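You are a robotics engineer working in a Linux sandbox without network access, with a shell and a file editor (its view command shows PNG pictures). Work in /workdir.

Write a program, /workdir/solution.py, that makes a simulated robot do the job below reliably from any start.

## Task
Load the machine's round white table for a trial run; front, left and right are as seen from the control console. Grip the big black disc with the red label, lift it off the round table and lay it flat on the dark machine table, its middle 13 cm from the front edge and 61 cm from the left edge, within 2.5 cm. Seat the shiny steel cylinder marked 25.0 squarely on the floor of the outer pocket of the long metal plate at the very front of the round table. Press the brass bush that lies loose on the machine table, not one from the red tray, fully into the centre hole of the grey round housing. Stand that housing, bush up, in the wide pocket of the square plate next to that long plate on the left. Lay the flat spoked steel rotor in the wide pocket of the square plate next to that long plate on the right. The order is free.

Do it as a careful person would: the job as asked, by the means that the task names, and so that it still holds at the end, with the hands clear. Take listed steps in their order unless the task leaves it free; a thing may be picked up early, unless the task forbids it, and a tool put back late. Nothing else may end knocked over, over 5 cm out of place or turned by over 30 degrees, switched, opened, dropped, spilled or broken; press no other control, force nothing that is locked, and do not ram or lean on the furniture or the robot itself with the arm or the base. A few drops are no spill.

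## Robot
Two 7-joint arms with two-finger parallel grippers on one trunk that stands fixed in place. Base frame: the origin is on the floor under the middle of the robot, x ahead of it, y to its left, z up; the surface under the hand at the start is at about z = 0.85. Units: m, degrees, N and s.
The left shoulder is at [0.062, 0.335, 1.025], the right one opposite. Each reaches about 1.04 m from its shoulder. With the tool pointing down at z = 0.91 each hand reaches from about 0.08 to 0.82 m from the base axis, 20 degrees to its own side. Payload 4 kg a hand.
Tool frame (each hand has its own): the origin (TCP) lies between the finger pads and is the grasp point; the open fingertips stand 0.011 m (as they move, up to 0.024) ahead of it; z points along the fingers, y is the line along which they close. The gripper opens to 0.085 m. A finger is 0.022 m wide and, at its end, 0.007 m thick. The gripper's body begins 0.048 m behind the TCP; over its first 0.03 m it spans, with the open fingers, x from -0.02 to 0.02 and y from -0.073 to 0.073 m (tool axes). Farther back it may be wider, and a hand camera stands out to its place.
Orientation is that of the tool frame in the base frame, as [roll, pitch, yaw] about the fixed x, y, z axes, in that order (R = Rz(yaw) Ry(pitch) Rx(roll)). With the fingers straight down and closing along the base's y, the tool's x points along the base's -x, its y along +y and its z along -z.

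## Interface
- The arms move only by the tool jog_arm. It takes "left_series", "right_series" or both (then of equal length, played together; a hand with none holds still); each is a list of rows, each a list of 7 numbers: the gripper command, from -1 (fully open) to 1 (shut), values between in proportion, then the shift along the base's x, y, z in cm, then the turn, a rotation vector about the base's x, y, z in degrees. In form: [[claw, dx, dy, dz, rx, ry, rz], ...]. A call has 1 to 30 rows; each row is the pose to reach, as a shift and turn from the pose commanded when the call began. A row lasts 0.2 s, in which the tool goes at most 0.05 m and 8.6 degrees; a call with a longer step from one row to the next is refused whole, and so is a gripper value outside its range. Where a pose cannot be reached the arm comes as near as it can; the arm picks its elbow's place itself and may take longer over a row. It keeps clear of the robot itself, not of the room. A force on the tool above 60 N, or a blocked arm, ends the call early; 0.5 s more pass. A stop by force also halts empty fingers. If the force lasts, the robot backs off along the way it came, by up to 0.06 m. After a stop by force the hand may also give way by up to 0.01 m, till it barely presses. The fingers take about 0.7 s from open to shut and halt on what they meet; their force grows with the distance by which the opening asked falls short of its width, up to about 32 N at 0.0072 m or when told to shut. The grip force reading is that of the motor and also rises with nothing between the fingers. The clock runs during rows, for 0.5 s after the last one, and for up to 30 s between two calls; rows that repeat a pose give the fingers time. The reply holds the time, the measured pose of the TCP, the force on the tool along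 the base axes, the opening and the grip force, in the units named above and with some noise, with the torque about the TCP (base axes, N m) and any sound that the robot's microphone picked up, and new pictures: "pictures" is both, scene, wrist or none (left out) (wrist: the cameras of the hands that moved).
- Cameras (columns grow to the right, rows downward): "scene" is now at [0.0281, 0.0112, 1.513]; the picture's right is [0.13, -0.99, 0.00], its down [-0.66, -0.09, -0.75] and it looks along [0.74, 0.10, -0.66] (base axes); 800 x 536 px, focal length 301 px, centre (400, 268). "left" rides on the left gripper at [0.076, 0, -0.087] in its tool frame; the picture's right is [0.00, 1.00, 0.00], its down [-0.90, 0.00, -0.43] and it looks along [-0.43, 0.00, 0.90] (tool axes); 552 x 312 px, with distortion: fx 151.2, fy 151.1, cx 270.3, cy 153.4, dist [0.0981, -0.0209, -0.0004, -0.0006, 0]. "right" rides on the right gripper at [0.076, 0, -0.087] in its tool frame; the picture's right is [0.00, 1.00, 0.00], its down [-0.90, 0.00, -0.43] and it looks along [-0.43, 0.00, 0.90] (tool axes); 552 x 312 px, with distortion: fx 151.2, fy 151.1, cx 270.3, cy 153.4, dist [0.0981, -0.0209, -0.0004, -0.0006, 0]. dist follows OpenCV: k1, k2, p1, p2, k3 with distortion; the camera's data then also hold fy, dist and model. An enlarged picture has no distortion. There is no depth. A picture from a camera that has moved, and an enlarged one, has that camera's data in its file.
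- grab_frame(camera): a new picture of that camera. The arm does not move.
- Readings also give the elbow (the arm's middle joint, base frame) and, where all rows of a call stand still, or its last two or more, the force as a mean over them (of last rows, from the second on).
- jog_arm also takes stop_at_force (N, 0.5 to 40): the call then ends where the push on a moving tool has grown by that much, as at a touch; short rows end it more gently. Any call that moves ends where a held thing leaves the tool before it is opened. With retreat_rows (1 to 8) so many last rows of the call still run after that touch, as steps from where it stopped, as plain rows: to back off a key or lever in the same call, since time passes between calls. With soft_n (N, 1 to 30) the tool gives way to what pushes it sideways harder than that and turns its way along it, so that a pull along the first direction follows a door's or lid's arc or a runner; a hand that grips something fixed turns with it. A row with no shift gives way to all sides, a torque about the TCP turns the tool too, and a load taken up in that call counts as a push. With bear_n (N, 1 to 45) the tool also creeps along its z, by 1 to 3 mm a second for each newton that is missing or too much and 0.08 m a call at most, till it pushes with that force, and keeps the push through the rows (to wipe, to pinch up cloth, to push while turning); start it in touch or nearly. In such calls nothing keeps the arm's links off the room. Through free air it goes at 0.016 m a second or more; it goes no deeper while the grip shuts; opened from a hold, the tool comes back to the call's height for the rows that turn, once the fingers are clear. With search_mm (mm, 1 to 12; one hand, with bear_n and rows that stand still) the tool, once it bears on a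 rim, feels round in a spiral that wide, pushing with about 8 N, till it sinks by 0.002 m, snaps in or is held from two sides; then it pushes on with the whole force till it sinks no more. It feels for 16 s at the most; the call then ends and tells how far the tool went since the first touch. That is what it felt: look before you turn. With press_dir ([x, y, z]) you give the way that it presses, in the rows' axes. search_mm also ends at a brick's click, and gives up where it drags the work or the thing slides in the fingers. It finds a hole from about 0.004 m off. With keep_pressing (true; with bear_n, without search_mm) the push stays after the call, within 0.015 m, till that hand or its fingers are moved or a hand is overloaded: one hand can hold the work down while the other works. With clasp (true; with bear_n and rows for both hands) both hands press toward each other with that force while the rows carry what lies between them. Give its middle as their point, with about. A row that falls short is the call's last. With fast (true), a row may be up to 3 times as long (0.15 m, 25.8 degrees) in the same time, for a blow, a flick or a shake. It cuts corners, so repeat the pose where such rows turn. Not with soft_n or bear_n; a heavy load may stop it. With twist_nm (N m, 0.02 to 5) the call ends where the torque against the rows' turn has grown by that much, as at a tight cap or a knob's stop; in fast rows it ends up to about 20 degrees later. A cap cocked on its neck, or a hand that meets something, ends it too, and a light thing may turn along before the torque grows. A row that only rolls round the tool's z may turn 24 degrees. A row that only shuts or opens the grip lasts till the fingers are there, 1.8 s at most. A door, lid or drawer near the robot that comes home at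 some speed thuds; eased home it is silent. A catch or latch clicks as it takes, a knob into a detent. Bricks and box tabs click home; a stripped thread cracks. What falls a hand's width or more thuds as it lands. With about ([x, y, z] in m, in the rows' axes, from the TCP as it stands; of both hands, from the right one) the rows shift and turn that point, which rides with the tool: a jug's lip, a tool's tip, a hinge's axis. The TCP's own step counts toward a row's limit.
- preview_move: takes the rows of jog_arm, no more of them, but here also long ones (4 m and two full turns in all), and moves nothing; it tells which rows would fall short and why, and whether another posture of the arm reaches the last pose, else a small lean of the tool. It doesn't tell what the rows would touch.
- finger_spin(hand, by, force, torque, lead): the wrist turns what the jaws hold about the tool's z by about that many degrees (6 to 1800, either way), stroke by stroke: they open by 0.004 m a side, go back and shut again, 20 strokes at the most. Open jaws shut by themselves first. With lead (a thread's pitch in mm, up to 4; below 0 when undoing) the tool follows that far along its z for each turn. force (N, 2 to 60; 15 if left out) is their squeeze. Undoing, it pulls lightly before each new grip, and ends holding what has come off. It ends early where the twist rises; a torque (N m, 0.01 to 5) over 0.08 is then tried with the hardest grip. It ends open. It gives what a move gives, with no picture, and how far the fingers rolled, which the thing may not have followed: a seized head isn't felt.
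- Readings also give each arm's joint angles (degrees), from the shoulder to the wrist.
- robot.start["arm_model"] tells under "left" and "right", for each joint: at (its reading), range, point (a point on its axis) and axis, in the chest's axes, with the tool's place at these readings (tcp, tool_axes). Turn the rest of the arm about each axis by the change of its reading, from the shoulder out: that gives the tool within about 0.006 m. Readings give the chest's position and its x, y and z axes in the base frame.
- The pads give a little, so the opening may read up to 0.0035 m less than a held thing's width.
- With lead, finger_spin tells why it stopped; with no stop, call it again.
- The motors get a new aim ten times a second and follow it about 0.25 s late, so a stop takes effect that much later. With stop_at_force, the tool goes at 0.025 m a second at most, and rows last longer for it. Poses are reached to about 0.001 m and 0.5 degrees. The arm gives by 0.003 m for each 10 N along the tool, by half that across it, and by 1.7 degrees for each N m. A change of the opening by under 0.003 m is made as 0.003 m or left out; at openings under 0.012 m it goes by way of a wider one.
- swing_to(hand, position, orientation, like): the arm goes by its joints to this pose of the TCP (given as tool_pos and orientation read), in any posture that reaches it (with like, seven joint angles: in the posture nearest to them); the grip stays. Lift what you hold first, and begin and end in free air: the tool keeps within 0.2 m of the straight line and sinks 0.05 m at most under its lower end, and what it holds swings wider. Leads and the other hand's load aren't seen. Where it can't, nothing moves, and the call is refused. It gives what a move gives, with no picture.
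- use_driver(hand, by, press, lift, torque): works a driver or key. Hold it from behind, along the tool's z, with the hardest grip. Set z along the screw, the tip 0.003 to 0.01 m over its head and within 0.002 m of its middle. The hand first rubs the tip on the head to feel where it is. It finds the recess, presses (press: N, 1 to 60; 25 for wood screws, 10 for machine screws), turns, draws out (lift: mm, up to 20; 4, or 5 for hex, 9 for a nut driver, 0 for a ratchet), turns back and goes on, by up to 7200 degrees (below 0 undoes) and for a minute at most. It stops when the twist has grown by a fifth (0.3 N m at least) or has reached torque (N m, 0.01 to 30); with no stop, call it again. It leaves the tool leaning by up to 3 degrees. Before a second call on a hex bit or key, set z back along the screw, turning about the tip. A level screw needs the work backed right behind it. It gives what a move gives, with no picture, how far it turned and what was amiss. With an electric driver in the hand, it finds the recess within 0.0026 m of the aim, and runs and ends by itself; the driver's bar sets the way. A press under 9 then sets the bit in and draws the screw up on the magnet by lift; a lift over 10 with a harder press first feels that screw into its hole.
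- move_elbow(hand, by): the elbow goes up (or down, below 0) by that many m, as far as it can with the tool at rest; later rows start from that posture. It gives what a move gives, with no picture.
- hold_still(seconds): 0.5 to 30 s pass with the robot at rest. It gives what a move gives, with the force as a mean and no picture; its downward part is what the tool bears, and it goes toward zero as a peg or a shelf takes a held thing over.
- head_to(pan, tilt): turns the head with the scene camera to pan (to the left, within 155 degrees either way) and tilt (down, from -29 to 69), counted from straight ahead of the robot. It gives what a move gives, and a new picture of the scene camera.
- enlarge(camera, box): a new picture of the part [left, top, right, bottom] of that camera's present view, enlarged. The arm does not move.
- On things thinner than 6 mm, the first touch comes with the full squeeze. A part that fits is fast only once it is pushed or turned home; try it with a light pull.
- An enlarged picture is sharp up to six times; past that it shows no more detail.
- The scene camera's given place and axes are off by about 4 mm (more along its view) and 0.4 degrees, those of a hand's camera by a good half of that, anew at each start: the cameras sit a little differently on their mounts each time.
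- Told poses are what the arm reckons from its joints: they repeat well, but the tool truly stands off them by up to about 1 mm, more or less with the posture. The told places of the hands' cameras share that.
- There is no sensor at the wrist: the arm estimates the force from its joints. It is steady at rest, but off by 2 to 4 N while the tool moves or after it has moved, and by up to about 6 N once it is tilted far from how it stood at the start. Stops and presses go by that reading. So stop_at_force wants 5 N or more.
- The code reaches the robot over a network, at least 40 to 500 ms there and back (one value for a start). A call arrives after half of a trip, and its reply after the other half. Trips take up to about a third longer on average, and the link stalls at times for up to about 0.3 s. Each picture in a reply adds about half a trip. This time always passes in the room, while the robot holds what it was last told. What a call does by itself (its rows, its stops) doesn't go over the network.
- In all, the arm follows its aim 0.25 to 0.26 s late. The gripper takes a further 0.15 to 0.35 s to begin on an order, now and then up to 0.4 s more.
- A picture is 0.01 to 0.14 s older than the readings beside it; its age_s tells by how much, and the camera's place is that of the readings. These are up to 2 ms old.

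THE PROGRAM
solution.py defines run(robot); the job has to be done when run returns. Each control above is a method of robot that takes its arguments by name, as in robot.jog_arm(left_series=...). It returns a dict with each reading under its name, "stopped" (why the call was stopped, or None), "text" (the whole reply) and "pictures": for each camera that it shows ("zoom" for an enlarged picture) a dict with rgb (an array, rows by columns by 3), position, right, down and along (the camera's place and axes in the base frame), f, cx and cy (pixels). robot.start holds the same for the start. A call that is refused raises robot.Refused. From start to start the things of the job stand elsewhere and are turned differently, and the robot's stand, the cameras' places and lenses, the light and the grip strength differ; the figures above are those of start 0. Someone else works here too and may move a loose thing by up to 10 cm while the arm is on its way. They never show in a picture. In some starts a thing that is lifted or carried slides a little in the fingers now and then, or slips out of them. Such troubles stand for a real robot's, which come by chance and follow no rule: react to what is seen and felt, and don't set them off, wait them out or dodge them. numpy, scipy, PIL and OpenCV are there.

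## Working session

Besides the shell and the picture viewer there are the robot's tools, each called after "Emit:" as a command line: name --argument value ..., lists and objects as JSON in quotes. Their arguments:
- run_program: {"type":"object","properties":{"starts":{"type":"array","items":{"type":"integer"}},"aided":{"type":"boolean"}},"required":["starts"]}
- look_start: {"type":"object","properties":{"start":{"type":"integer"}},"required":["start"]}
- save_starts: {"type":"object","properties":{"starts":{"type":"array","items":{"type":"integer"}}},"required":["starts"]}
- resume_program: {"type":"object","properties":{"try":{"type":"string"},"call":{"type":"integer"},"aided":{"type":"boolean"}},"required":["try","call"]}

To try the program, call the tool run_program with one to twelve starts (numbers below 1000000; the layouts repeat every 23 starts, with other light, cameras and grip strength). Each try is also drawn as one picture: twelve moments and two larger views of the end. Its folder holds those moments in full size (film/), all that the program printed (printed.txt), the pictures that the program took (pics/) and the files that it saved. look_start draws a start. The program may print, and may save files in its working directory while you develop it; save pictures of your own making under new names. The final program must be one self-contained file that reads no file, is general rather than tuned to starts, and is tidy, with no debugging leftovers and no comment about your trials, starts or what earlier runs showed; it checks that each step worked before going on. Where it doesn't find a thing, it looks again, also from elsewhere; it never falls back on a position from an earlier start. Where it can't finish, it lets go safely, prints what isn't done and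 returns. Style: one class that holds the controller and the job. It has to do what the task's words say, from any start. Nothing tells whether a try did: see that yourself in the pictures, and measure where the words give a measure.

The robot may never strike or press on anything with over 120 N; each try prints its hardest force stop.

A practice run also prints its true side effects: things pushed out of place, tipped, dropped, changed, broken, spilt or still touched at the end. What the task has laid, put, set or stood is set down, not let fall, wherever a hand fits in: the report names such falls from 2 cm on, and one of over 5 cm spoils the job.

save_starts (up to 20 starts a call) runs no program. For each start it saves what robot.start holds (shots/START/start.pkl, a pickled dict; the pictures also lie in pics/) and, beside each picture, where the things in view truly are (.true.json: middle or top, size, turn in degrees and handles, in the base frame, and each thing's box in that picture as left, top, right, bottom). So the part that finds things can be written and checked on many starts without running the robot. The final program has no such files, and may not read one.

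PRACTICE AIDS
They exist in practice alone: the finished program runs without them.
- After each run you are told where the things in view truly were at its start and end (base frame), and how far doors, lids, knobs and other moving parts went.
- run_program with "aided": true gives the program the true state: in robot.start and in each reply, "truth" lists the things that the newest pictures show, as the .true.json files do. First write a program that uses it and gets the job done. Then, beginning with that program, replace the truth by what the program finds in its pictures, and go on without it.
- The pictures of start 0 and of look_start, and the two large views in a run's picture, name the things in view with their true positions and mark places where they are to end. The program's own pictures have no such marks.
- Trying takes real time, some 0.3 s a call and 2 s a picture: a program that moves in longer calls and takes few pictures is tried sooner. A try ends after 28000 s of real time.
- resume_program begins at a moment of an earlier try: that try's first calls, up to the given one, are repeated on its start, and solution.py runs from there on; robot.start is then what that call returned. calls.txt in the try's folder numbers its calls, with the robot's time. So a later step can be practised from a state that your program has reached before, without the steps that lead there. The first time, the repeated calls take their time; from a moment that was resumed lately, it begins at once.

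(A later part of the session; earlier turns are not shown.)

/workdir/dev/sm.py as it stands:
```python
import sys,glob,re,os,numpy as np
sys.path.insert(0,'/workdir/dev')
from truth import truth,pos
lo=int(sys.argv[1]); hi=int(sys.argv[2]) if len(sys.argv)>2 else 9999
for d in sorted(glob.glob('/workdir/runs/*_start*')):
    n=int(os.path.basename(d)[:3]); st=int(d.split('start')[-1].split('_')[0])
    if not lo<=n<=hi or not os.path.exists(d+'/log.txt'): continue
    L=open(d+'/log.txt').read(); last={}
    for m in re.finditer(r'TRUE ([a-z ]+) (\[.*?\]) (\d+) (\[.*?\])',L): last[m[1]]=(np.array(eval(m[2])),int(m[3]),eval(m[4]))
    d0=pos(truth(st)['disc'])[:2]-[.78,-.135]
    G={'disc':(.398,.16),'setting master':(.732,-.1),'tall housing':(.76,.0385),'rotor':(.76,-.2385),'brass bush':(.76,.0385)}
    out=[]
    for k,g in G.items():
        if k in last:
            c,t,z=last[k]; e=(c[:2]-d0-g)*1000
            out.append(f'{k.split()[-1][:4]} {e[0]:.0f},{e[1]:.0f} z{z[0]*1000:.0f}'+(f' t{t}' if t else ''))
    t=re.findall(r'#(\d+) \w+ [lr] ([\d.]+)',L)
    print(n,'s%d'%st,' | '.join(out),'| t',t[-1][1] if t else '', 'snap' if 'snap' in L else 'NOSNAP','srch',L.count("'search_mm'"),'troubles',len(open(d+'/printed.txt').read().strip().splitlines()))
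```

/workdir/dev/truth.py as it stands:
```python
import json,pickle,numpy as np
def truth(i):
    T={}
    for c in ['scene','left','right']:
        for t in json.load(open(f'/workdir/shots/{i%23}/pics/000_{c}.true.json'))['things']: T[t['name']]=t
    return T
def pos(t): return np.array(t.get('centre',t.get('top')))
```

```bash
cd /workdir; python3 dev/sm.py 14; python3 dev/held.py '014*'
```

```text
14 s1 disc 1,-1 z850 | mast 0,0 z930 | hous 0,-1 z929 | roto -2,-4 z929 | bush 0,-1 z945 | t 555.1 snap srch 3 troubles 2
14 s10 disc 0,-1 z850 | mast 0,0 z930 | hous 1,0 z929 | roto 0,-2 z929 | bush 1,0 z945 | t 397.4 snap srch 2 troubles 0
14 s11 disc 2,0 z850 | mast 0,0 z930 | hous 0,-0 z929 | roto 0,0 z929 | bush 0,-0 z945 | t 512.4 snap srch 2 troubles 1
14 s4 disc 3,-1 z850 | mast 0,0 z930 | hous 0,1 z929 | roto 0,1 z929 | bush 0,1 z945 | t 499.1 snap srch 2 troubles 1
14 s6 disc 2,-3 z850 | mast 0,0 z930 | hous -278,-136 z850 | roto -2,-2 z929 | bush -324,-604 z850 t180 | t 629.0 NOSNAP srch 1 troubles 12
14 s7 disc 2,0 z850 | mast 0,0 z930 | hous 0,1 z929 | roto -1,0 z929 | bush 0,1 z945 | t 434.8 snap srch 0 troubles 1
14 s8 disc 1,1 z850 | mast 0,0 z930 | hous -1,1 z929 | roto 0,-1 z929 | bush -1,1 z945 | t 412.0 snap srch 2 troubles 0
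14 s9 disc 1,-1 z850 | mast 0,0 z930 | hous -1,-1 z929 | roto 0,1 z929 | bush -1,-1 z945 | t 383.7 snap srch 1 troubles 1
014_start1 cylinder | #171 2,-0,33,0 w48 | #178 2,-1,36,1 w48 foot943 | #186 1,-2,40,9 w48 foot931
014_start1 cylinder | #221 -1,-0,34,0 w48 | #226 0,-0,36,1 w48 foot976
014_start10 cylinder | #135 -0,1,33,0 w48 | #143 -1,1,36,0 w48 foot948
014_start11 cylinder | #113 -0,-0,34,0 w48 | #115 -28,13,114,0 w12 foot850
014_start6 bush | #51 -1,-0,29,1 w21 | #53 -15,16,62,180 w0 foot850
014_start6 bush | #74 -0,-1,31,180 w11 | #76 1,-0,29,180 w20 foot886 | #77 4,-0,31,170 w20 foot1089
014_start6 bush | #112 -2,0,31,180 w11 | #114 -1,0,64,180 w19 foot850
014_start6 bush | #131 -1,0,31,180 w11 | #133 -1,0,64,180 w19 foot850
014_start6 bush | #150 -2,-0,31,180 w11 | #152 -1,-0,64,180 w19 foot850
014_start6 bush | #169 -2,0,31,180 w11 | #171 -1,-0,64,180 w19 foot850
014_start6 bush | #188 -1,-0,31,180 w11 | #190 -2,1,65,180 w19 foot850
014_start6 bush | #207 -2,1,31,180 w11 | #209 -2,1,64,180 w19 foot850
014_start6 disc | #226 2,-1,70,0 w22 | #228 17,-15,112,0 w0 foot939
014_start6 cylinder | #292 0,-0,33,0 w48 | #300 -0,-1,38,0 w48 foot939
014_start7 disc | #96 4,0,72,0 w23 | #98 27,-19,114,1 w0 foot938
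014_start7 disc | #121 2,0,72,1 w23 | #123 2,-1,78,0 w23 foot897
```

```bash
cd /workdir && ls dev && wc -l dev/p1_vision.py dev/p2_job.py dev/p3_debug.py && cat dev/p1_vision.py
```

```text
base.py
build.sh
ds.py
e0.npy
ed.py
ex2.py
ex3.py
ex4.py
ex5.py
held.py
lg.sh
m2.py
m3.py
meas.py
mont.py
p1_vision.py
p2_job.py
p3_debug.py
show.py
sm.py
srch.py
stress.py
t1.py
t2.py
t3.py
t4.py
t5.py
t6.py
truth.py
  242 dev/p1_vision.py
  733 dev/p2_job.py
   55 dev/p3_debug.py
 1030 total
"""Loads the machine's round table: disc off, then cylinder, rotor and bushed housing in.

Every part and pocket is round, so each is modelled as a few level circles and found by
their edges: roughly with the scene camera, then closely with a hand camera whose mounting
error is measured first. Lengths are in metres unless marked MM, angles in degrees.
"""
from functools import partial

import cv2
import numpy as np
from scipy import ndimage
from scipy.optimize import least_squares
from scipy.spatial.transform import Rotation

MM = 0.001
UP = np.array([0.0, 0.0, 1.0])

# Circles seen from above: radius and height over the foot in mm, contrast (1: lighter
# outside, -1: darker outside, 0: either) and weight.
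BUSH_RINGS = [(3.8, 13, 0, 1), (10.05, 13, 0, 1)]
HOUSING_RINGS = [(20.1, 22.5, 1, 0.7), (23.4, 22, 0, 1)]
RINGS = {
    "disc": [(90, 46, 0, 2), (5.6, 56, 1, 0.5), (10.45, 56, -1, 0.5)],
    "knob": [(10.45, 56, 0, 2), (5.6, 56, 0, 0.5), (4.5, 55, 0, 0.5)],
    "cylinder": [(23.4, 25, 0, 1)],
    "rotor": [(5.4, 12, 0, 0.4), (10.25, 12, 1, 1), (21.5, 9, 0, 1), (26.3, 9, 0, 1)],
    "bush": BUSH_RINGS,
    "housing": [(6.1, 22.5, 1, 1.5), (11.9, 22.5, 0, 0.5)] + HOUSING_RINGS,
    "bushed housing": [(r, z + 16, s, w) for r, z, s, w in BUSH_RINGS] + HOUSING_RINGS,
    "outer pocket": [(9.2, 0, 1, 2), (24.5, 8.3, 0, 1)],
    "wide pocket": [(34.5, 8.3, 0, 2), (34.3, 0, 0, 1), (18.6, 0, 0, 0.5), (11.6, 0, 0, 0.5)],
    "round table": [(350, 0, -1, 1)],
}


def heading_vector(heading):
    return np.array([np.cos(np.radians(heading)), np.sin(np.radians(heading)), 0.0])


def bearing(vector):
    return float(np.degrees(np.arctan2(vector[1], vector[0])))


def apart(a, b):
    """Level distance between two points."""
    return float(np.hypot(a[0] - b[0], a[1] - b[1]))


def at_height(point, z):
    return np.array([point[0], point[1], z])


def project(view, points):
    """Pixel indices (column, row) of points given in the base frame."""
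    local = (np.asarray(points) - view["position"]) @ view["axes"]
    depth = np.maximum(local[..., 2], 1e-3)
    x, y = local[..., 0] / depth, local[..., 1] / depth
    if view.get("dist") is not None:
        r2 = np.minimum(x * x + y * y, 4.0)
        stretch = 1 + view["dist"][0] * r2 + view["dist"][1] * r2 * r2
        x, y = x * stretch, y * stretch
    return np.stack([view["cx"] + view["f"] * x, view["cy"] + view["f"] * y], -1) - 0.5


def on_plane(view, pixels, point, normal=UP):
    """Where the rays through pixels of an enlarged picture meet a plane."""
    flat = (pixels + 0.5 - [view["cx"], view["cy"]]) / view["f"]
    rays = np.column_stack([flat, np.ones(len(flat))]) @ view["axes"].T
    return view["position"] + rays * ((point - view["position"]) @ normal / (rays @ normal))[:, None]


def remounted(view, error):
    """The view with its camera shifted by error[:3] and turned by error[3:], in its own axes."""
    return dict(view, position=view["position"] + view["axes"] @ error[:3],
                axes=view["axes"] @ Rotation.from_rotvec(error[3:]).as_matrix())


def colours(view, points):
    """RGB at a two-dimensional array of points; NaN outside the picture."""
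    pixels = project(view, points).astype(np.float32)
    return cv2.remap(view["rgb"].astype(np.float32), pixels, None, cv2.INTER_LINEAR,
                     borderMode=cv2.BORDER_CONSTANT, borderValue=[np.nan] * 3)


def spokes(count, axis=UP):
    """Unit vectors all round an axis."""
    first = np.cross([0.0, 1.0, 0.0], axis)
    first /= np.linalg.norm(first)
    turn = np.linspace(0, 2 * np.pi, count, endpoint=False)[:, None]
    return np.cos(turn) * first + np.sin(turn) * np.cross(axis, first)


def level_grid(centre, steps, pitch):
    along = np.arange(-steps[0], steps[0] + 1)[:, None, None] * [pitch, 0, 0]
    across = np.arange(-steps[1], steps[1] + 1)[None, :, None] * [0, pitch, 0]
    return centre + along + across


def edge_field(image, signed):
    """Edge directions as complex numbers of size below 1; unsigned ones have a doubled angle."""
    image = cv2.GaussianBlur(np.sqrt(image + 8), (0, 0), 1.0)
    slope = np.nan_to_num(np.gradient(image, axis=0) + 1j * np.gradient(image, axis=1))
    power = (abs(slope) ** 2).mean(2)
    floor = 3 * np.median(power[power > 0]) + 1e-4 if power.any() else 1.0
    if signed:
        return slope.mean(2) / np.sqrt(power + floor)
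    return (slope ** 2).mean(2) / (power + floor)


def ring_scores(view, rings, centre, span, pitch):
    """How well the rings fit (1 at best) with their foot at each point of a level grid."""
    steps = np.ceil(np.broadcast_to(span, 2) / pitch).astype(int)
    blur = 0.4 * pitch * view["f"] / np.linalg.norm(centre - view["position"])
    view = dict(view, rgb=cv2.GaussianBlur(view["rgb"].astype(np.float32), (0, 0), blur))
    total = 0
    for radius, height, sign, weight in rings:
        pad = int(radius * MM / pitch) + 3
        field = edge_field(colours(view, level_grid(centre + height * MM * UP, steps + pad, pitch)), sign)
        offset = np.arange(-pad, pad + 1)[:, None] + 1j * np.arange(-pad, pad + 1)
        band = np.maximum(0, 1 - abs(abs(offset) - radius * MM / pitch))
        kernel = band / band.sum() * np.exp(1j * np.angle(offset) * (1 if sign else 2))
        fit = sum(cv2.filter2D(np.float32(part(field)), -1, np.float32(part(kernel)))
                  for part in (np.real, np.imag))[pad:-pad, pad:-pad] * (sign or 1)
        total = total + weight * fit
    return level_grid(centre, steps, pitch), total / sum(ring[3] for ring in rings)


def brassiness(rgb):
    """1 for the colour of brass, 0 for greys."""
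    red, green, blue = np.moveaxis(np.nan_to_num(rgb), -1, 0)
    return np.clip(((np.minimum(red, 1.25 * green) - blue) / (red + 20) - 0.25) / 0.15, 0, 1)


def lettering(rgb, pitch):
    """1 where a level picture shows dark print on a light label, 0 on holes and plain faces."""
    light = np.nan_to_num(rgb).mean(2) + 1
    paper = ndimage.maximum_filter(cv2.GaussianBlur(light, (0, 0), 0.5 * MM / pitch), int(6 * MM / pitch))
    ink = ndimage.minimum_filter(light, int(16 * MM / pitch))
    face = ndimage.uniform_filter(light, int(32 * MM / pitch))
    return np.clip((paper / face - 0.55) / 0.25, 0, 1) * np.clip((0.85 - ink / paper) / 0.15, 0, 1)


def search(view, kind, centre, span, pitch, rises=(0,)):
    """The best place for the foot of a thing within span of centre, and its score."""
    found = []
    for rise in rises:
        grid, score = ring_scores(view, RINGS[kind], centre + rise * UP, span, pitch)
        top = colours(view, grid + RINGS[kind][0][1] * MM * UP)
        if kind in ("bush", "bushed housing"):
            score *= np.minimum(1, 2.5 * cv2.GaussianBlur(brassiness(top), (0, 0), 5 * MM / pitch))
        elif kind == "cylinder":
            score *= lettering(top, pitch)
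        best = np.unravel_index(np.argmax(score), score.shape)
        found.append((grid[best], float(score[best])))
    return max(found, key=lambda item: item[1])


def ring_edges(view, ring, foot, axis, span):
    """Pixels of the strongest edge within span of a ring, all round it."""
    radius, height, sign, _ = ring
    pitch = 0.05 * MM
    offsets = np.arange(-span - MM, span + MM, pitch)
    out = spokes(120, axis)
    centre = foot + height * MM * axis
    profile = colours(view, centre + out[:, None] * (radius * MM + offsets)[:, None])
    slope = np.nan_to_num(ndimage.gaussian_filter1d(profile, 4, axis=1, order=1))
    slope = sign * slope.mean(2) if sign else np.sqrt((slope ** 2).mean(2))
    peaks = (slope > np.roll(slope, 1, 1)) & (slope >= np.roll(slope, -1, 1)) & (abs(offsets) < span)
    strength = slope * peaks
    clear = strength.max(1) > max(0.3, 0.2 * np.percentile(strength.max(1), 75))
    return project(view, centre + out * (radius * MM + offsets[strength.argmax(1)])[:, None])[clear]


def ring_misfit(view, ring, pixels, foot, axis=UP):
    """How far, in mm, each edge pixel lies outside the ring."""
    centre = foot + ring[1] * MM * axis
    return np.linalg.norm(on_plane(view, pixels, centre, axis) - centre, axis=1) / MM - ring[0]


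def fit_foot(view, kind, foot):
    """Refines the level place of a thing whose foot is at a known height."""
    rings = [ring for ring in RINGS[kind] if ring[3] >= 1]
    for span in (1.0 * MM, 0.6 * MM):
        edges = [ring_edges(view, ring, foot, UP, span) for ring in rings]
        if sum(map(len, edges)) < 30:
            break

        def misfit(shift):
            return np.concatenate([ring[3] * ring_misfit(view, ring, pixels, foot + at_height(shift, 0) * MM)
                                   for ring, pixels in zip(rings, edges)])

        foot = foot + at_height(least_squares(misfit, [0, 0], loss="cauchy", f_scale=0.5).x, 0) * MM
    return foot


def measure(view, kind, guess, span):
    """The exact place of a thing near guess, taken to be at the height of guess, and its score."""
    foot, score = search(view, kind, guess, span, 0.5 * MM, np.arange(-6, 4, 3) * MM)
    foot = fit_foot(view, kind, foot)
    ray = foot + RINGS[kind][0][1] * MM * UP - view["position"]
    return foot + ray * (guess[2] - foot[2]) / ray[2], score


def fit_mount(views, edges, ring, foot):
    """The camera's mounting error that makes all views of one ring agree, and the worst misfit."""
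    spread = np.array([3 * MM, 3 * MM, 4 * MM, 0.005, 0.005, 0.005])

    def misfits(x):
        return [ring_misfit(remounted(view, x[:6] * spread), ring, pixels, foot + x[6:9] * MM) - x[9]
                for view, pixels in zip(views, edges)]

    def cost(x):
        return np.concatenate([part * 14 / np.sqrt(len(part)) for part in misfits(x)] + [x[:6], x[8:9]])

    x = least_squares(cost, np.zeros(10)).x
    return x[:6] * spread, foot + x[6:9] * MM, max(np.median(abs(part)) for part in misfits(x))


def stud_bearing(view, foot):
    """The direction of the line through the two studs on top of the housing."""
    pitch = 0.4 * MM
    _, score = ring_scores(view, [(2.3, 30, 0, 1)], foot, 24 * MM, pitch)
    score = ndimage.maximum_filter(score, 3)
    out = spokes(180)
    round_rim = ndimage.map_coordinates(score, (len(score) // 2 + out[:, :2] * 20.4 * MM / pitch).T, order=1)
    return bearing(out[np.argmax(round_rim + np.roll(round_rim, 90))])


def edge_scores(view, middle, facing, length, span, pitch):
    """Shifts from middle along facing, and how clearly a straight edge runs across at each."""
    shifts = np.arange(-span, span, pitch)
    along = np.linspace(-length / 2, length / 2, int(length / pitch))
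    strip = colours(view, middle + shifts[:, None, None] * heading_vector(facing)
                    + along[None, :, None] * heading_vector(facing + 90))
    return shifts, edge_field(cv2.GaussianBlur(strip, (9, 1), 0), False).real.mean(1)


def first_edge(view, middle, facing):
    """The shift from middle to the first clear edge met when going along facing, or None."""
    shifts, scores = edge_scores(view, middle, facing, 0.14, 0.045, MM)
    edges, count = ndimage.label(scores > max(0.4, 0.6 * scores.max()))
    return shifts[np.argmax(scores * (edges == 1))] if count else None
```

```bash
cd /workdir && sed -n 1,520p dev/p2_job.py
```

```text
# The machine, measured from the middle of its round table: x to the back, y to the left.
TABLE_Z = 0.85
ROUND_TABLE_Z = 0.925
PLATE_Z = 0.9387
PIN_TOP_Z = 0.966
CONSOLE_TOP_Z = 0.918
BUTTON_TOP_Z = 0.945
FRONT_X, LEFT_Y = -0.732, 0.87
CONSOLE_X = -0.467
LANE_Y = (-0.12, 0.16)  # the stretch of the console without buttons; the scrap hole lies to its left
DISC_FROM_FRONT, DISC_FROM_LEFT = 0.13, 0.61

# Where each part goes: the pocket's model, the middle of its floor, how far off that the part
# may be seen when it is in, and the hand's headings at which the fingers pass between the pins.
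POCKETS = {
    "cylinder": dict(model="outer pocket", floor=(-0.268, 0.0, 0.930), play=0.003, headings=(52, -22)),
    "bushed housing": dict(model="wide pocket", floor=(-0.24, 0.1385, 0.929), play=0.010, headings=(-30, 60)),
    "rotor": dict(model="wide pocket", floor=(-0.24, -0.1385, 0.929), play=0.007, headings=(30, -60)),
}

# Outer radius, height, width between the fingers and the fingertips' height over the foot,
# all in mm, and the ring score that the part usually has.
PARTS = {
    "disc": dict(radius=90, height=56, width=22, tips=46.7, score=0.65),
    "cylinder": dict(radius=24, height=25, width=48, tips=11, score=0.95),
    "rotor": dict(radius=27, height=12, width=54, tips=1.5, score=0.7),
    "bush": dict(radius=10.5, height=13, width=21, tips=5, score=0.95),
    "housing": dict(radius=24, height=30, width=48, tips=11, score=0.8),
    "bushed housing": dict(radius=24, height=30, width=48, tips=11, score=0.8),
}
HOUSING_TOP = 0.0225
BUSH_HOME = 0.029  # the top of the bush over the housing's foot, when it is fully in

HANDS = ("left", "right")
SIDE = {"left": 1, "right": -1}
SHOULDER = {hand: np.array([0.06, 0.33 * SIDE[hand], 1.025]) for hand in HANDS}
PARKING = {hand: np.array([0.32, 0.60 * SIDE[hand], 1.12]) for hand in HANDS}
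WRIST_TO_TCP = 0.31
STRETCH = (0.265, 0.712)  # from shoulder to wrist, well within the elbow's range
CAMERA_MOUNT = np.array([0.076, 0.0, -0.087])
CAMERA_AXES = np.array([[0.0, 1.0, 0.0], [-0.903, 0.0, -0.43], [-0.43, 0.0, 0.903]]).T
OPEN = 0.085
FINGER_LENGTH = 0.024
SEEN = 0.5  # the least ring score that counts as a find
ATTEMPTS = 8


def attitude(heading, lean):
    """Tool axes: fingers down and leaning toward the heading, camera on that side."""
    return Rotation.from_euler("ZY", [heading, -lean], degrees=True).as_matrix() @ np.diag([1.0, -1.0, -1.0])


def wrist_from_shoulder(hand, position, heading, lean):
    return position - WRIST_TO_TCP * attitude(heading, lean)[:, 2] - SHOULDER[hand]


def in_reach(hand, position, heading, lean):
    """Whether the elbow stays within its range and the forearm clear of the head."""
    wrist = wrist_from_shoulder(hand, position, heading, lean)
    return STRETCH[0] <= np.linalg.norm(wrist) <= STRETCH[1] and (wrist[0] > 0.09 or SIDE[hand] * wrist[1] > -0.18)


def raised_to_reach(hand, position, heading, lean):
    """Close to its shoulder the arm cannot fold enough to reach low down."""
    while np.linalg.norm(wrist_from_shoulder(hand, position, heading, lean)) < STRETCH[0]:
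        position = position + 2 * MM * UP
    return position


def fingertip(width, lean):
    """How far ahead of the TCP a round part is best held, and how far below it the fingers end."""
    length = FINGER_LENGTH - 0.057 * (0.996 - np.sqrt(1 - (width / 0.114 - 0.093) ** 2))
    sin, cos = np.sin(np.radians(lean)), np.cos(np.radians(lean))
    return length * sin - np.clip(lean / 3, -5, 5) * MM, length * cos + 8.5 * MM * abs(sin)


def grasp_point(kind, foot, heading, lean):
    ahead, below = fingertip(PARTS[kind]["width"] * MM, lean)
    return foot - ahead * heading_vector(heading) + (PARTS[kind]["tips"] * MM + below) * UP


class Loader:
    """Drives the two arms through the job. A step that goes wrong raises RuntimeError."""

    def __init__(self, robot):
        self.robot = robot
        self.readings = robot.start
        self.aim = {hand: self.measured(hand) for hand in HANDS}
        self.claw = {hand: -1.0 for hand in HANDS}
        self.mount_error = {}
        self.scene = None
        self.middle = None
        self.facing = 0.0
        self.goals = {}
        self.places = {}
        self.held = None
        self.carrier = None
        self.hang = 0.0
        self.origin = None

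    # ---- Moving ----

    def tcp(self, hand):
        return np.array(self.readings[hand + "_tool_pos"])

    def measured(self, hand):
        """The pose as x, y, z, heading and lean."""
        axes = Rotation.from_euler("xyz", self.readings[hand + "_orientation"], degrees=True).as_matrix()
        return np.array([*self.tcp(hand), bearing([-axes[1, 1], axes[0, 1]]), bearing([-axes[2, 2], axes[2, 0]])])

    def jog(self, hand, poses, **options):
        """Plays the poses as rows and returns why the arm stopped, or None."""
        for first in range(0, len(poses), 30):
            start, rows = self.aim[hand], []
            for pose in poses[first:first + 30]:
                turn = Rotation.from_matrix(attitude(*pose[3:]) @ attitude(*start[3:]).T)
                row = [self.claw[hand], *(100 * (pose - start)[:3]), *turn.as_rotvec(degrees=True)]
                rows.append([float(value) for value in row])
            self.readings = self.robot.jog_arm(**{hand + "_series": rows}, **options)
            stopped = self.readings["stopped"]
            if not stopped and np.linalg.norm(self.tcp(hand) - pose[:3]) > 5 * MM:
                stopped = "it fell short"
            self.aim[hand] = self.measured(hand) if stopped or "bear_n" in options else pose
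            if hand == self.carrier and not self.grips(hand, self.held):
                kind = self.held
                self.release()
                raise RuntimeError(f"the {kind} slipped out of the fingers")
            if stopped:
                return stopped
        return None

    def line(self, start, end, step):
        count = max(np.linalg.norm((end - start)[:3]) / step, np.linalg.norm((end - start)[3:]) / 5.8, 1)
        return list(np.linspace(start, end, int(np.ceil(count)) + 1)[1:])

    def follow(self, hand, poses):
        """Plays poses that lead through free air."""
        stopped = self.jog(hand, poses + poses[-1:])
        if stopped:
            raise RuntimeError(f"the {hand} arm did not get there: {stopped}")

    def move(self, hand, position, step=0.02):
        self.follow(hand, self.line(self.aim[hand], np.array([*position, *self.aim[hand][3:]]), step))

    def rise(self, hand, by, step=0.01):
        """Goes straight up; a tool that was pressing on something needs a second go."""
        end = self.aim[hand] + [0, 0, by, 0, 0]
        if self.jog(hand, self.line(self.aim[hand], end, step) + [end]):
            self.move(hand, end[:3], step)

    def lower(self, hand, z, step=0.002, force=8):
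        """Goes straight down to z, or to a touch, which it reports."""
        end = self.aim[hand].copy()
        end[2] = z
        stopped = self.jog(hand, self.line(self.aim[hand], end, step), stop_at_force=force)
        if stopped and apart(self.tcp(hand), end) < 3 * MM:
            end[2] = self.tcp(hand)[2]
            self.aim[hand] = end
        return stopped is not None

    def set_fingers(self, hand, width):
        claw = 1 - 2 * min(width, OPEN) / OPEN
        if claw != self.claw[hand]:
            self.claw[hand] = claw
            self.jog(hand, [self.aim[hand]] * 3)

    def grips(self, hand, kind):
        return -4 < self.readings[hand + "_width"] / MM - PARTS[kind]["width"] < 2

    def travel(self, hand, position, heading, lean):
        """Goes to a pose, over everything on the way and round the arm's own shoulder."""
        stops = [self.aim[hand], np.array([*position, heading, lean])]
        loaded = hand == self.carrier
        if loaded and self.before_console(stops[0]) != self.before_console(stops[1]):
            stops.insert(1, np.array([*self.crossing(*stops), *(stops[0][3:] + stops[1][3:]) / 2]))
        stops = [stop * [1, 1, 0, 1, 1] for stop in stops]
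        step = 0.02 if loaded else 0.045
        route = [stops[0]] + [pose for a, b in zip(stops, stops[1:]) for pose in self.line(a, b, 0.9 * step)]
        berth = min(0.28, *(apart(stop, SHOULDER[hand]) for stop in stops))
        for pose in route:
            pose[:2] += (pose[:2] - SHOULDER[hand][:2]) * max(0, berth / apart(pose, SHOULDER[hand]) - 1)
            pose[2] = self.clear_height(hand, pose)
            pose[:3] = raised_to_reach(hand, pose[:3], *pose[3:])
        if not loaded:
            route[0][2] = max(route[0][2], self.aim[hand][2])
        route[-1][2] = max(route[-1][2], position[2])
        slope = 0.8 if loaded else 0.3
        heights = [max(other[2] - slope * apart(pose, other) for other in route) for pose in route]
        poses = [self.aim[hand]]
        for pose, z in zip(route + route[-1:], heights + [route[-1][2]]):
            poses += self.line(poses[-1], np.array([*at_height(pose, z), *pose[3:]]), step)
        self.follow(hand, poses[1:])
        if position[2] < route[-1][2] - MM and self.lower(hand, position[2], step=0.005, force=10):
            raise RuntimeError(f"something is in the way of the {hand} hand")

    def unwind(self, hand):
        """Swings to the parking place in a posture with all joints far from their limits."""
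        orientation = Rotation.from_matrix(attitude(0, 10)).as_euler("xyz", degrees=True)
        self.readings = self.robot.swing_to(hand=hand, position=PARKING[hand].tolist(),
                                            orientation=orientation.tolist(), like=[-40, 5, 10, 90, -10, 80, 50])
        self.aim[hand] = self.measured(hand)

    def wound_up(self, hand):
        return max(abs(angle) for angle in self.readings[hand + "_joint angles"][0:5:2]) > 100

    def park(self, hand):
        if np.linalg.norm(self.tcp(hand) - PARKING[hand]) > 0.02:
            try:
                self.travel(hand, PARKING[hand], 0, 10)
            except RuntimeError:
                self.rise(hand, max(0.0, PARKING[hand][2] - self.tcp(hand)[2]), step=0.03)
                self.unwind(hand)
        if self.wound_up(hand):
            self.unwind(hand)

    def take_over(self, hand):
        """Gives one empty hand the room, a good posture and a calibrated camera."""
        self.park("left" if hand == "right" else "right")
        if hand not in self.mount_error:
            self.calibrate(hand)
        if self.wound_up(hand):
            self.park(hand)

    # ---- The machine ----

    def from_machine(self, x, y, z):
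        return at_height(self.middle + x * heading_vector(self.facing) + y * heading_vector(self.facing + 90), z)

    def to_machine(self, point):
        offset = at_height(point, 0) - at_height(self.middle, 0)
        return np.array([offset @ heading_vector(self.facing), offset @ heading_vector(self.facing + 90)])

    def before_console(self, point):
        return self.to_machine(point)[0] < CONSOLE_X + 0.015

    def ground_under(self, point):
        return at_height(point, PLATE_Z if apart(point, self.middle) < 0.35 else TABLE_Z)

    def may_lean(self, kind):
        """Whether a part lies beyond the flat of the machine table, or by the rim of the scrap hole."""
        x, y = self.to_machine(self.places[kind])
        return x > CONSOLE_X - (PARTS[kind]["radius"] * MM + 0.02) * (y > LANE_Y[1])

    def skyline(self, point, radius):
        """The height of the highest thing within radius of a place."""
        x, y = self.to_machine(point)
        tops = [TABLE_Z + 0.02]
        if x + radius > CONSOLE_X:
            tops.append(CONSOLE_TOP_Z if y - radius > -0.44 else BUTTON_TOP_Z)
        if np.hypot(x, y) - radius < 0.35:
            tops.append(PIN_TOP_Z)
        return max(tops + [foot[2] + PARTS[kind]["height"] * MM for kind, foot in self.places.items()
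                           if apart(point, foot) < radius + PARTS[kind]["radius"] * MM])

    def clear_height(self, hand, point):
        """How high the TCP has to be for the fingers and their load to pass a place."""
        if hand == self.carrier:
            return self.skyline(point, PARTS[self.held]["radius"] * MM + 0.025) + self.hang + 0.013
        return self.skyline(point, 0.08) + 0.046

    def room_at(self, point, kind):
        """The level distance from a place to the console and to all parts but one."""
        gaps = [apart(point, foot) - PARTS[other]["radius"] * MM
                for other, foot in self.places.items() if other != kind]
        if point[2] < TABLE_Z + 0.03:
            gaps.append(CONSOLE_X + 0.01 - self.to_machine(point)[0])
        return min(gaps + [1.0])

    def crossing(self, start, end):
        """Where a load best crosses the console: by a short way, and not above buttons or other parts."""
        def cost(gate):
            way = np.linspace(at_height(start if self.before_console(start) else end, gate[2]), gate, 20)
            overlap = PARTS[self.held]["radius"] * MM + 0.01 - min(self.room_at(point, self.held) for point in way)
            return apart(start, gate) + apart(gate, end) + 5 * max(0, overlap)

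        return min((self.from_machine(CONSOLE_X, y, CONSOLE_TOP_Z) for y in np.linspace(*LANE_Y, 15)), key=cost)

    def free_spot(self, kind, near):
        """The nearest place on the machine table with room for a part and the fingers."""
        radius = PARTS[kind]["radius"] * MM
        spots = [self.from_machine(x, y, TABLE_Z) for x in FRONT_X + np.array([0.13, 0.16, 0.19])
                 for y in np.arange(-0.45, 0.45, 0.02)]
        spots = [spot for spot in spots if apart(spot, self.goals["disc"]) > 0.16]
        return min(spots, key=lambda spot: apart(spot, near) + 50 * max(0, radius + 0.04 - self.room_at(spot, kind)))

    # ---- Looking ----

    def view_of(self, picture, camera=None):
        left, _, right = np.linalg.svd(np.column_stack([picture[key] for key in ("right", "down", "along")]))
        view = dict(picture, position=np.array(picture["position"]), axes=left @ right)
        return remounted(view, self.mount_error.get(camera, np.zeros(6)))

    def turn_head(self, pan, tilt):
        self.scene = self.view_of(self.robot.head_to(pan=pan, tilt=tilt)["pictures"]["scene"])

    def zoom(self, camera, point, radius):
        """An enlarged picture of everything within radius of a point."""
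        view = self.scene
        if camera in HANDS:
            axes = attitude(*self.measured(camera)[3:])
            view = dict(self.robot.start["pictures"][camera], axes=axes @ CAMERA_AXES,
                        position=self.tcp(camera) + axes @ CAMERA_MOUNT)
        size = np.array(view["rgb"].shape[1::-1])
        share = 2 * radius * view["f"] / np.linalg.norm(point - view["position"]) / size[1]
        half = np.clip(share, 1 / 6, 0.9) * size / 2
        centre = np.clip(project(view, point), half, size - half)
        box = [int(round(value)) for value in (*(centre - half), *(centre + half))]
        return self.view_of(self.robot.enlarge(camera=camera, box=box)["pictures"]["zoom"], camera)

    def hover(self, hand, point, distance=0.16, turn=0, lean=18, slant=0):
        """Puts the hand's camera over a point; with slant, it looks back at it by that angle."""
        wish = np.array([np.clip(bearing(point - SHOULDER[hand]), -65, 65) + turn, lean])
        changes = [(heading, lean) for heading in range(-60, 61, 10) for lean in range(-18, 28, 3)]
        for change in sorted(changes, key=lambda change: abs(change[0]) + 3 * abs(change[1])):
            heading, lean = wish + change
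            camera = point + distance * (UP + np.tan(np.radians(slant)) * heading_vector(heading))
            position = raised_to_reach(hand, camera - attitude(heading, lean) @ CAMERA_MOUNT, heading, lean)
            position[2] = max(position[2], self.clear_height(hand, position))
            if in_reach(hand, position, heading, lean):
                return self.travel(hand, position, heading, lean)
        raise RuntimeError(f"the {hand} hand cannot look that far")

    def find_machine(self):
        """Finds the round table, and which way the machine faces from its long edges."""
        for hand in HANDS:
            self.unwind(hand)
        for pan, tilt in ((-8, 48), (20, 42), (-35, 42)):
            self.turn_head(pan, tilt)
            middle, score = search(self.scene, "round table", at_height(0.95 * heading_vector(pan), ROUND_TABLE_Z),
                                   0.4, 5 * MM, np.arange(-16, 17, 8) * MM)
            if score > 0.4:
                break
        else:
            raise RuntimeError("the round table is not to be seen")
        self.middle = middle
        self.facing = max(np.arange(-25, 25, 0.25), key=lambda facing: sum(
            edge_scores(self.scene, at_height(middle + x * heading_vector(facing), TABLE_Z),
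                        facing, 1.0, 0.04, 3 * MM)[1].max() for x in (FRONT_X, CONSOLE_X)))

    def survey(self, *wanted):
        """Finds the wanted parts, and again those on the machine table, roughly with the scene camera."""
        kinds = {kind for kind, foot in self.places.items() if self.before_console(foot)} | set(wanted)
        for hand in HANDS:
            self.park(hand)
        finds = []
        for x, y, z in [(-0.6, 0.25, TABLE_Z), (-0.6, -0.12, TABLE_Z), (-0.6, -0.5, TABLE_Z), (-0.2, 0, PLATE_Z)]:
            centre = self.from_machine(x, y, z)
            view = self.zoom("scene", centre, 0.18)
            for kind in kinds if z == TABLE_Z else kinds & {"disc"}:
                foot, score = search(view, kind, centre, (0.145, 0.22), (2 if kind == "disc" else 1) * MM)
                finds.append((score / PARTS[kind]["score"], kind, foot))
        seen = {}
        for likeness, kind, foot in sorted(finds, key=lambda find: -find[0]):
            taken = any(apart(foot, place) < PARTS[other]["radius"] * MM for other, place in seen.items())
            if likeness > 0.75 and kind not in seen and not taken:
                seen[kind] = foot
        self.places.update({kind: foot for kind, foot in seen.items()
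                            if kind not in self.places or apart(foot, self.places[kind]) > 0.018})

    def sight(self, hand, kind, guess, span, least=0.35):
        """Finds a thing near a place from where the hand is now; None if it is not there."""
        model = "knob" if kind == "disc" else kind
        radius = max(ring[0] for ring in RINGS[model]) * MM
        view = self.zoom(hand, guess + RINGS[model][0][1] * MM * UP, radius + span)
        foot, score = measure(view, model, guess, span)
        return foot if score > least else None

    def inspect(self, hand, kind, guess):
        """Looks straight down on a place and returns where the part's foot is, or None."""
        self.set_fingers(hand, OPEN)
        for _ in range(3):
            self.hover(hand, guess + RINGS[kind][0][1] * MM * UP)
            foot = self.sight(hand, kind, guess, 0.03, SEEN)
            if foot is None or apart(foot, guess) < 0.015:
                return foot
            guess = foot
        return None

    def scan(self, hand, kind, centre):
        """Yields the likeliest place of a part in a wide view from above, if there is one."""
        top = centre + RINGS[kind][0][1] * MM * UP
        self.set_fingers(hand, OPEN)
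        self.hover(hand, top, 0.23)
        view = self.zoom(hand, top, 0.13 + PARTS[kind]["radius"] * MM)
        if kind == "disc":
            foot, score = search(view, kind, centre, 0.12, 1.5 * MM, np.arange(-4, 33, 4) * MM)
        else:
            foot, score = search(view, kind, centre, 0.12, MM)
        allowed = self.before_console(foot) or centre[2] > TABLE_Z + 0.03
        if score > 0.35 and allowed and self.room_at(at_height(foot, PLATE_Z), kind) > 0:
            yield foot

    def guesses(self, hand, kind):
        """Yields places for a part, looking farther afield for each."""
        if kind in self.places:
            if kind != "disc":
                yield self.places[kind]
            yield from self.scan(hand, kind, self.ground_under(self.places[kind]))
        self.survey(kind)
        if kind in self.places:
            yield self.places[kind]
        for x, y in [(-0.6, 0), (-0.6, -0.2), (-0.6, 0.2), (-0.6, -0.4), (-0.6, 0.4), (-0.6, -0.6), (-0.25, 0)]:
            centre = self.ground_under(self.from_machine(x, y, 0))
            if apart(centre, SHOULDER[hand]) < 0.8:
                yield from self.scan(hand, kind, centre)

    def locate(self, hand, kind):
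        """Finds a part closely: where it was last seen, or else wherever it has got to."""
        for guess in self.guesses(hand, kind):
            foot = self.inspect(hand, kind, guess)
            if foot is not None:
                self.places[kind] = foot
                return foot
        raise RuntimeError(f"the {kind} is not to be found")

    def calibrate(self, hand):
        """Measures how a hand's camera sits on its mount, from several views of the housing's hole."""
        hole = RINGS["housing"][0]
        foot = self.locate(hand, "housing")
        top = foot + hole[1] * MM * UP
        views, edges = [], []
        for turn, lean, slant, distance in [(0, 18, 0, 0.28), (70, 18, 0, 0.145), (70, -5, 32, 0.135),
                                            (0, 30, -15, 0.16), (-70, 18, 0, 0.145), (-70, -5, 32, 0.135)]:
            self.hover(hand, top, distance, -SIDE[hand] * turn, lean, slant)
            view = self.zoom(hand, top, 0.03)
            seen, score = search(view, "housing", foot, 0.015, 0.5 * MM, (-4 * MM, 0, 4 * MM))
            if score < SEEN:
                raise RuntimeError("the housing is no longer in its place")
            views.append(view)
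            edges.append(ring_edges(view, hole, fit_foot(view, "housing", seen), UP, 0.8 * MM))
        error, foot, misfit = fit_mount(views, edges, hole, foot)
        if misfit > 0.4:
            raise RuntimeError("the views of the housing do not agree")
        self.mount_error[hand] = error
        self.places["housing"] = at_height(foot, TABLE_Z)

    # ---- Handling ----

    def plan_grasp(self, kind, foot, goal, goal_headings, leans):
        """Chooses hand, lean and the headings for picking and placing: in reach, with room for the fingers."""
        plans = []
        half = PARTS[kind]["width"] * MM / 2
        for hand in HANDS:
            for lean in leans:
                def reaches(place, heading, hand=hand, lean=lean):
                    low = grasp_point(kind, place, heading, lean)
                    return all(in_reach(hand, low + lift * UP, heading, lean) for lift in (0, 0.05))

                ends = [heading for heading in goal_headings if reaches(goal, heading)]
                for heading in range(-100, 101, 10):
                    if not ends or not reaches(foot, heading):
                        continue
                    end = min(ends, key=lambda option: abs(option - heading))
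                    room = min(self.room_at(foot + along * heading_vector(heading)
                                            + side * across * heading_vector(heading + 90), kind)
                               for along in (-0.02, 0, 0.012) for side in (-1, 1) for across in (half, half + 0.02))
                    cost = (lean + 0.05 * abs(end - heading) + 0.05 * abs(heading) + 3000 * max(0, 0.008 - room)
                            + 6 * (hand == "left"))
                    plans.append((cost, hand, lean, heading, end))
        if not plans:
            raise RuntimeError(f"the {kind} is out of reach")
        return min(plans)[1:]

    def pick(self, kind, goal, goal_headings, leans=range(12, 37, 4)):
        """Grips a part and lifts it. Returns the hand, and its heading and lean for the goal."""
        if kind not in self.places:
            self.survey(kind)
        hand, looker = self.plan_grasp(kind, self.places.get(kind, goal), goal, goal_headings, leans)[0], None
        for _ in HANDS:
            if hand != looker:
                looker = hand
                self.take_over(hand)
                foot = self.locate(hand, kind)
                hand, lean, heading, end = self.plan_grasp(kind, foot, goal, goal_headings, leans)
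        self.take_over(hand)
        part = PARTS[kind]
        grasp = grasp_point(kind, foot, heading, lean)
        self.set_fingers(hand, (part["width"] + 14) * MM)
        self.travel(hand, grasp + (part["height"] - part["tips"] + 10) * MM * UP, heading, lean)
        seen = self.sight(hand, kind, foot, 0.01)
        if seen is None or apart(seen, foot) > 5 * MM:
            raise RuntimeError(f"the {kind} is no longer in its place")
        # The disc's knob is so low that the fingertips have to feel their way down to the disc.
        leeway = 0.007 if kind == "disc" else 0
        if self.lower(hand, grasp[2] - 2 * leeway, step=0.0025):
            if self.tcp(hand)[2] > grasp[2] + max(leeway, 0.004):
                raise RuntimeError(f"the fingers met something above the {kind}")
            self.rise(hand, MM)
        self.set_fingers(hand, 0)
        if not self.grips(hand, kind):
            raise RuntimeError(f"the fingers missed the {kind}")
        self.held, self.carrier = kind, hand
        self.hang = (grasp if kind == "disc" else self.tcp(hand))[2] - foot[2]
        self.origin = (self.places.pop(kind), heading, lean)
        self.rise(hand, 0.012, step=0.004)
        return hand, end, lean

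    def release(self):
        """Opens the fingers a little and takes them up off the part."""
        hand, kind = self.carrier, self.held
        self.held = self.carrier = None
        self.places[kind] = self.ground_under(self.tcp(hand))
        self.set_fingers(hand, (PARTS[kind]["width"] + 9) * MM)
        self.rise(hand, 0.035)

    def set_down(self, goal, heading, lean):
        """Carries the held part to a place on the machine table and stands it there."""
        hand, kind = self.carrier, self.held
        seat = at_height(grasp_point(kind, goal, heading, lean), goal[2] + self.hang)
        self.travel(hand, at_height(seat, self.clear_height(hand, seat)), heading, lean)
        if not self.lower(hand, seat[2] + 0.012, step=0.004, force=10):
            self.lower(hand, seat[2] - 0.015, step=0.0015, force=10)
        self.release()

    def shift_aside(self, kind):
        """Stands a part on a clear, flat place of the machine table."""
        spot = self.free_spot(kind, self.places[kind])
        _, heading, lean = self.pick(kind, spot, range(-60, 61, 20))
```

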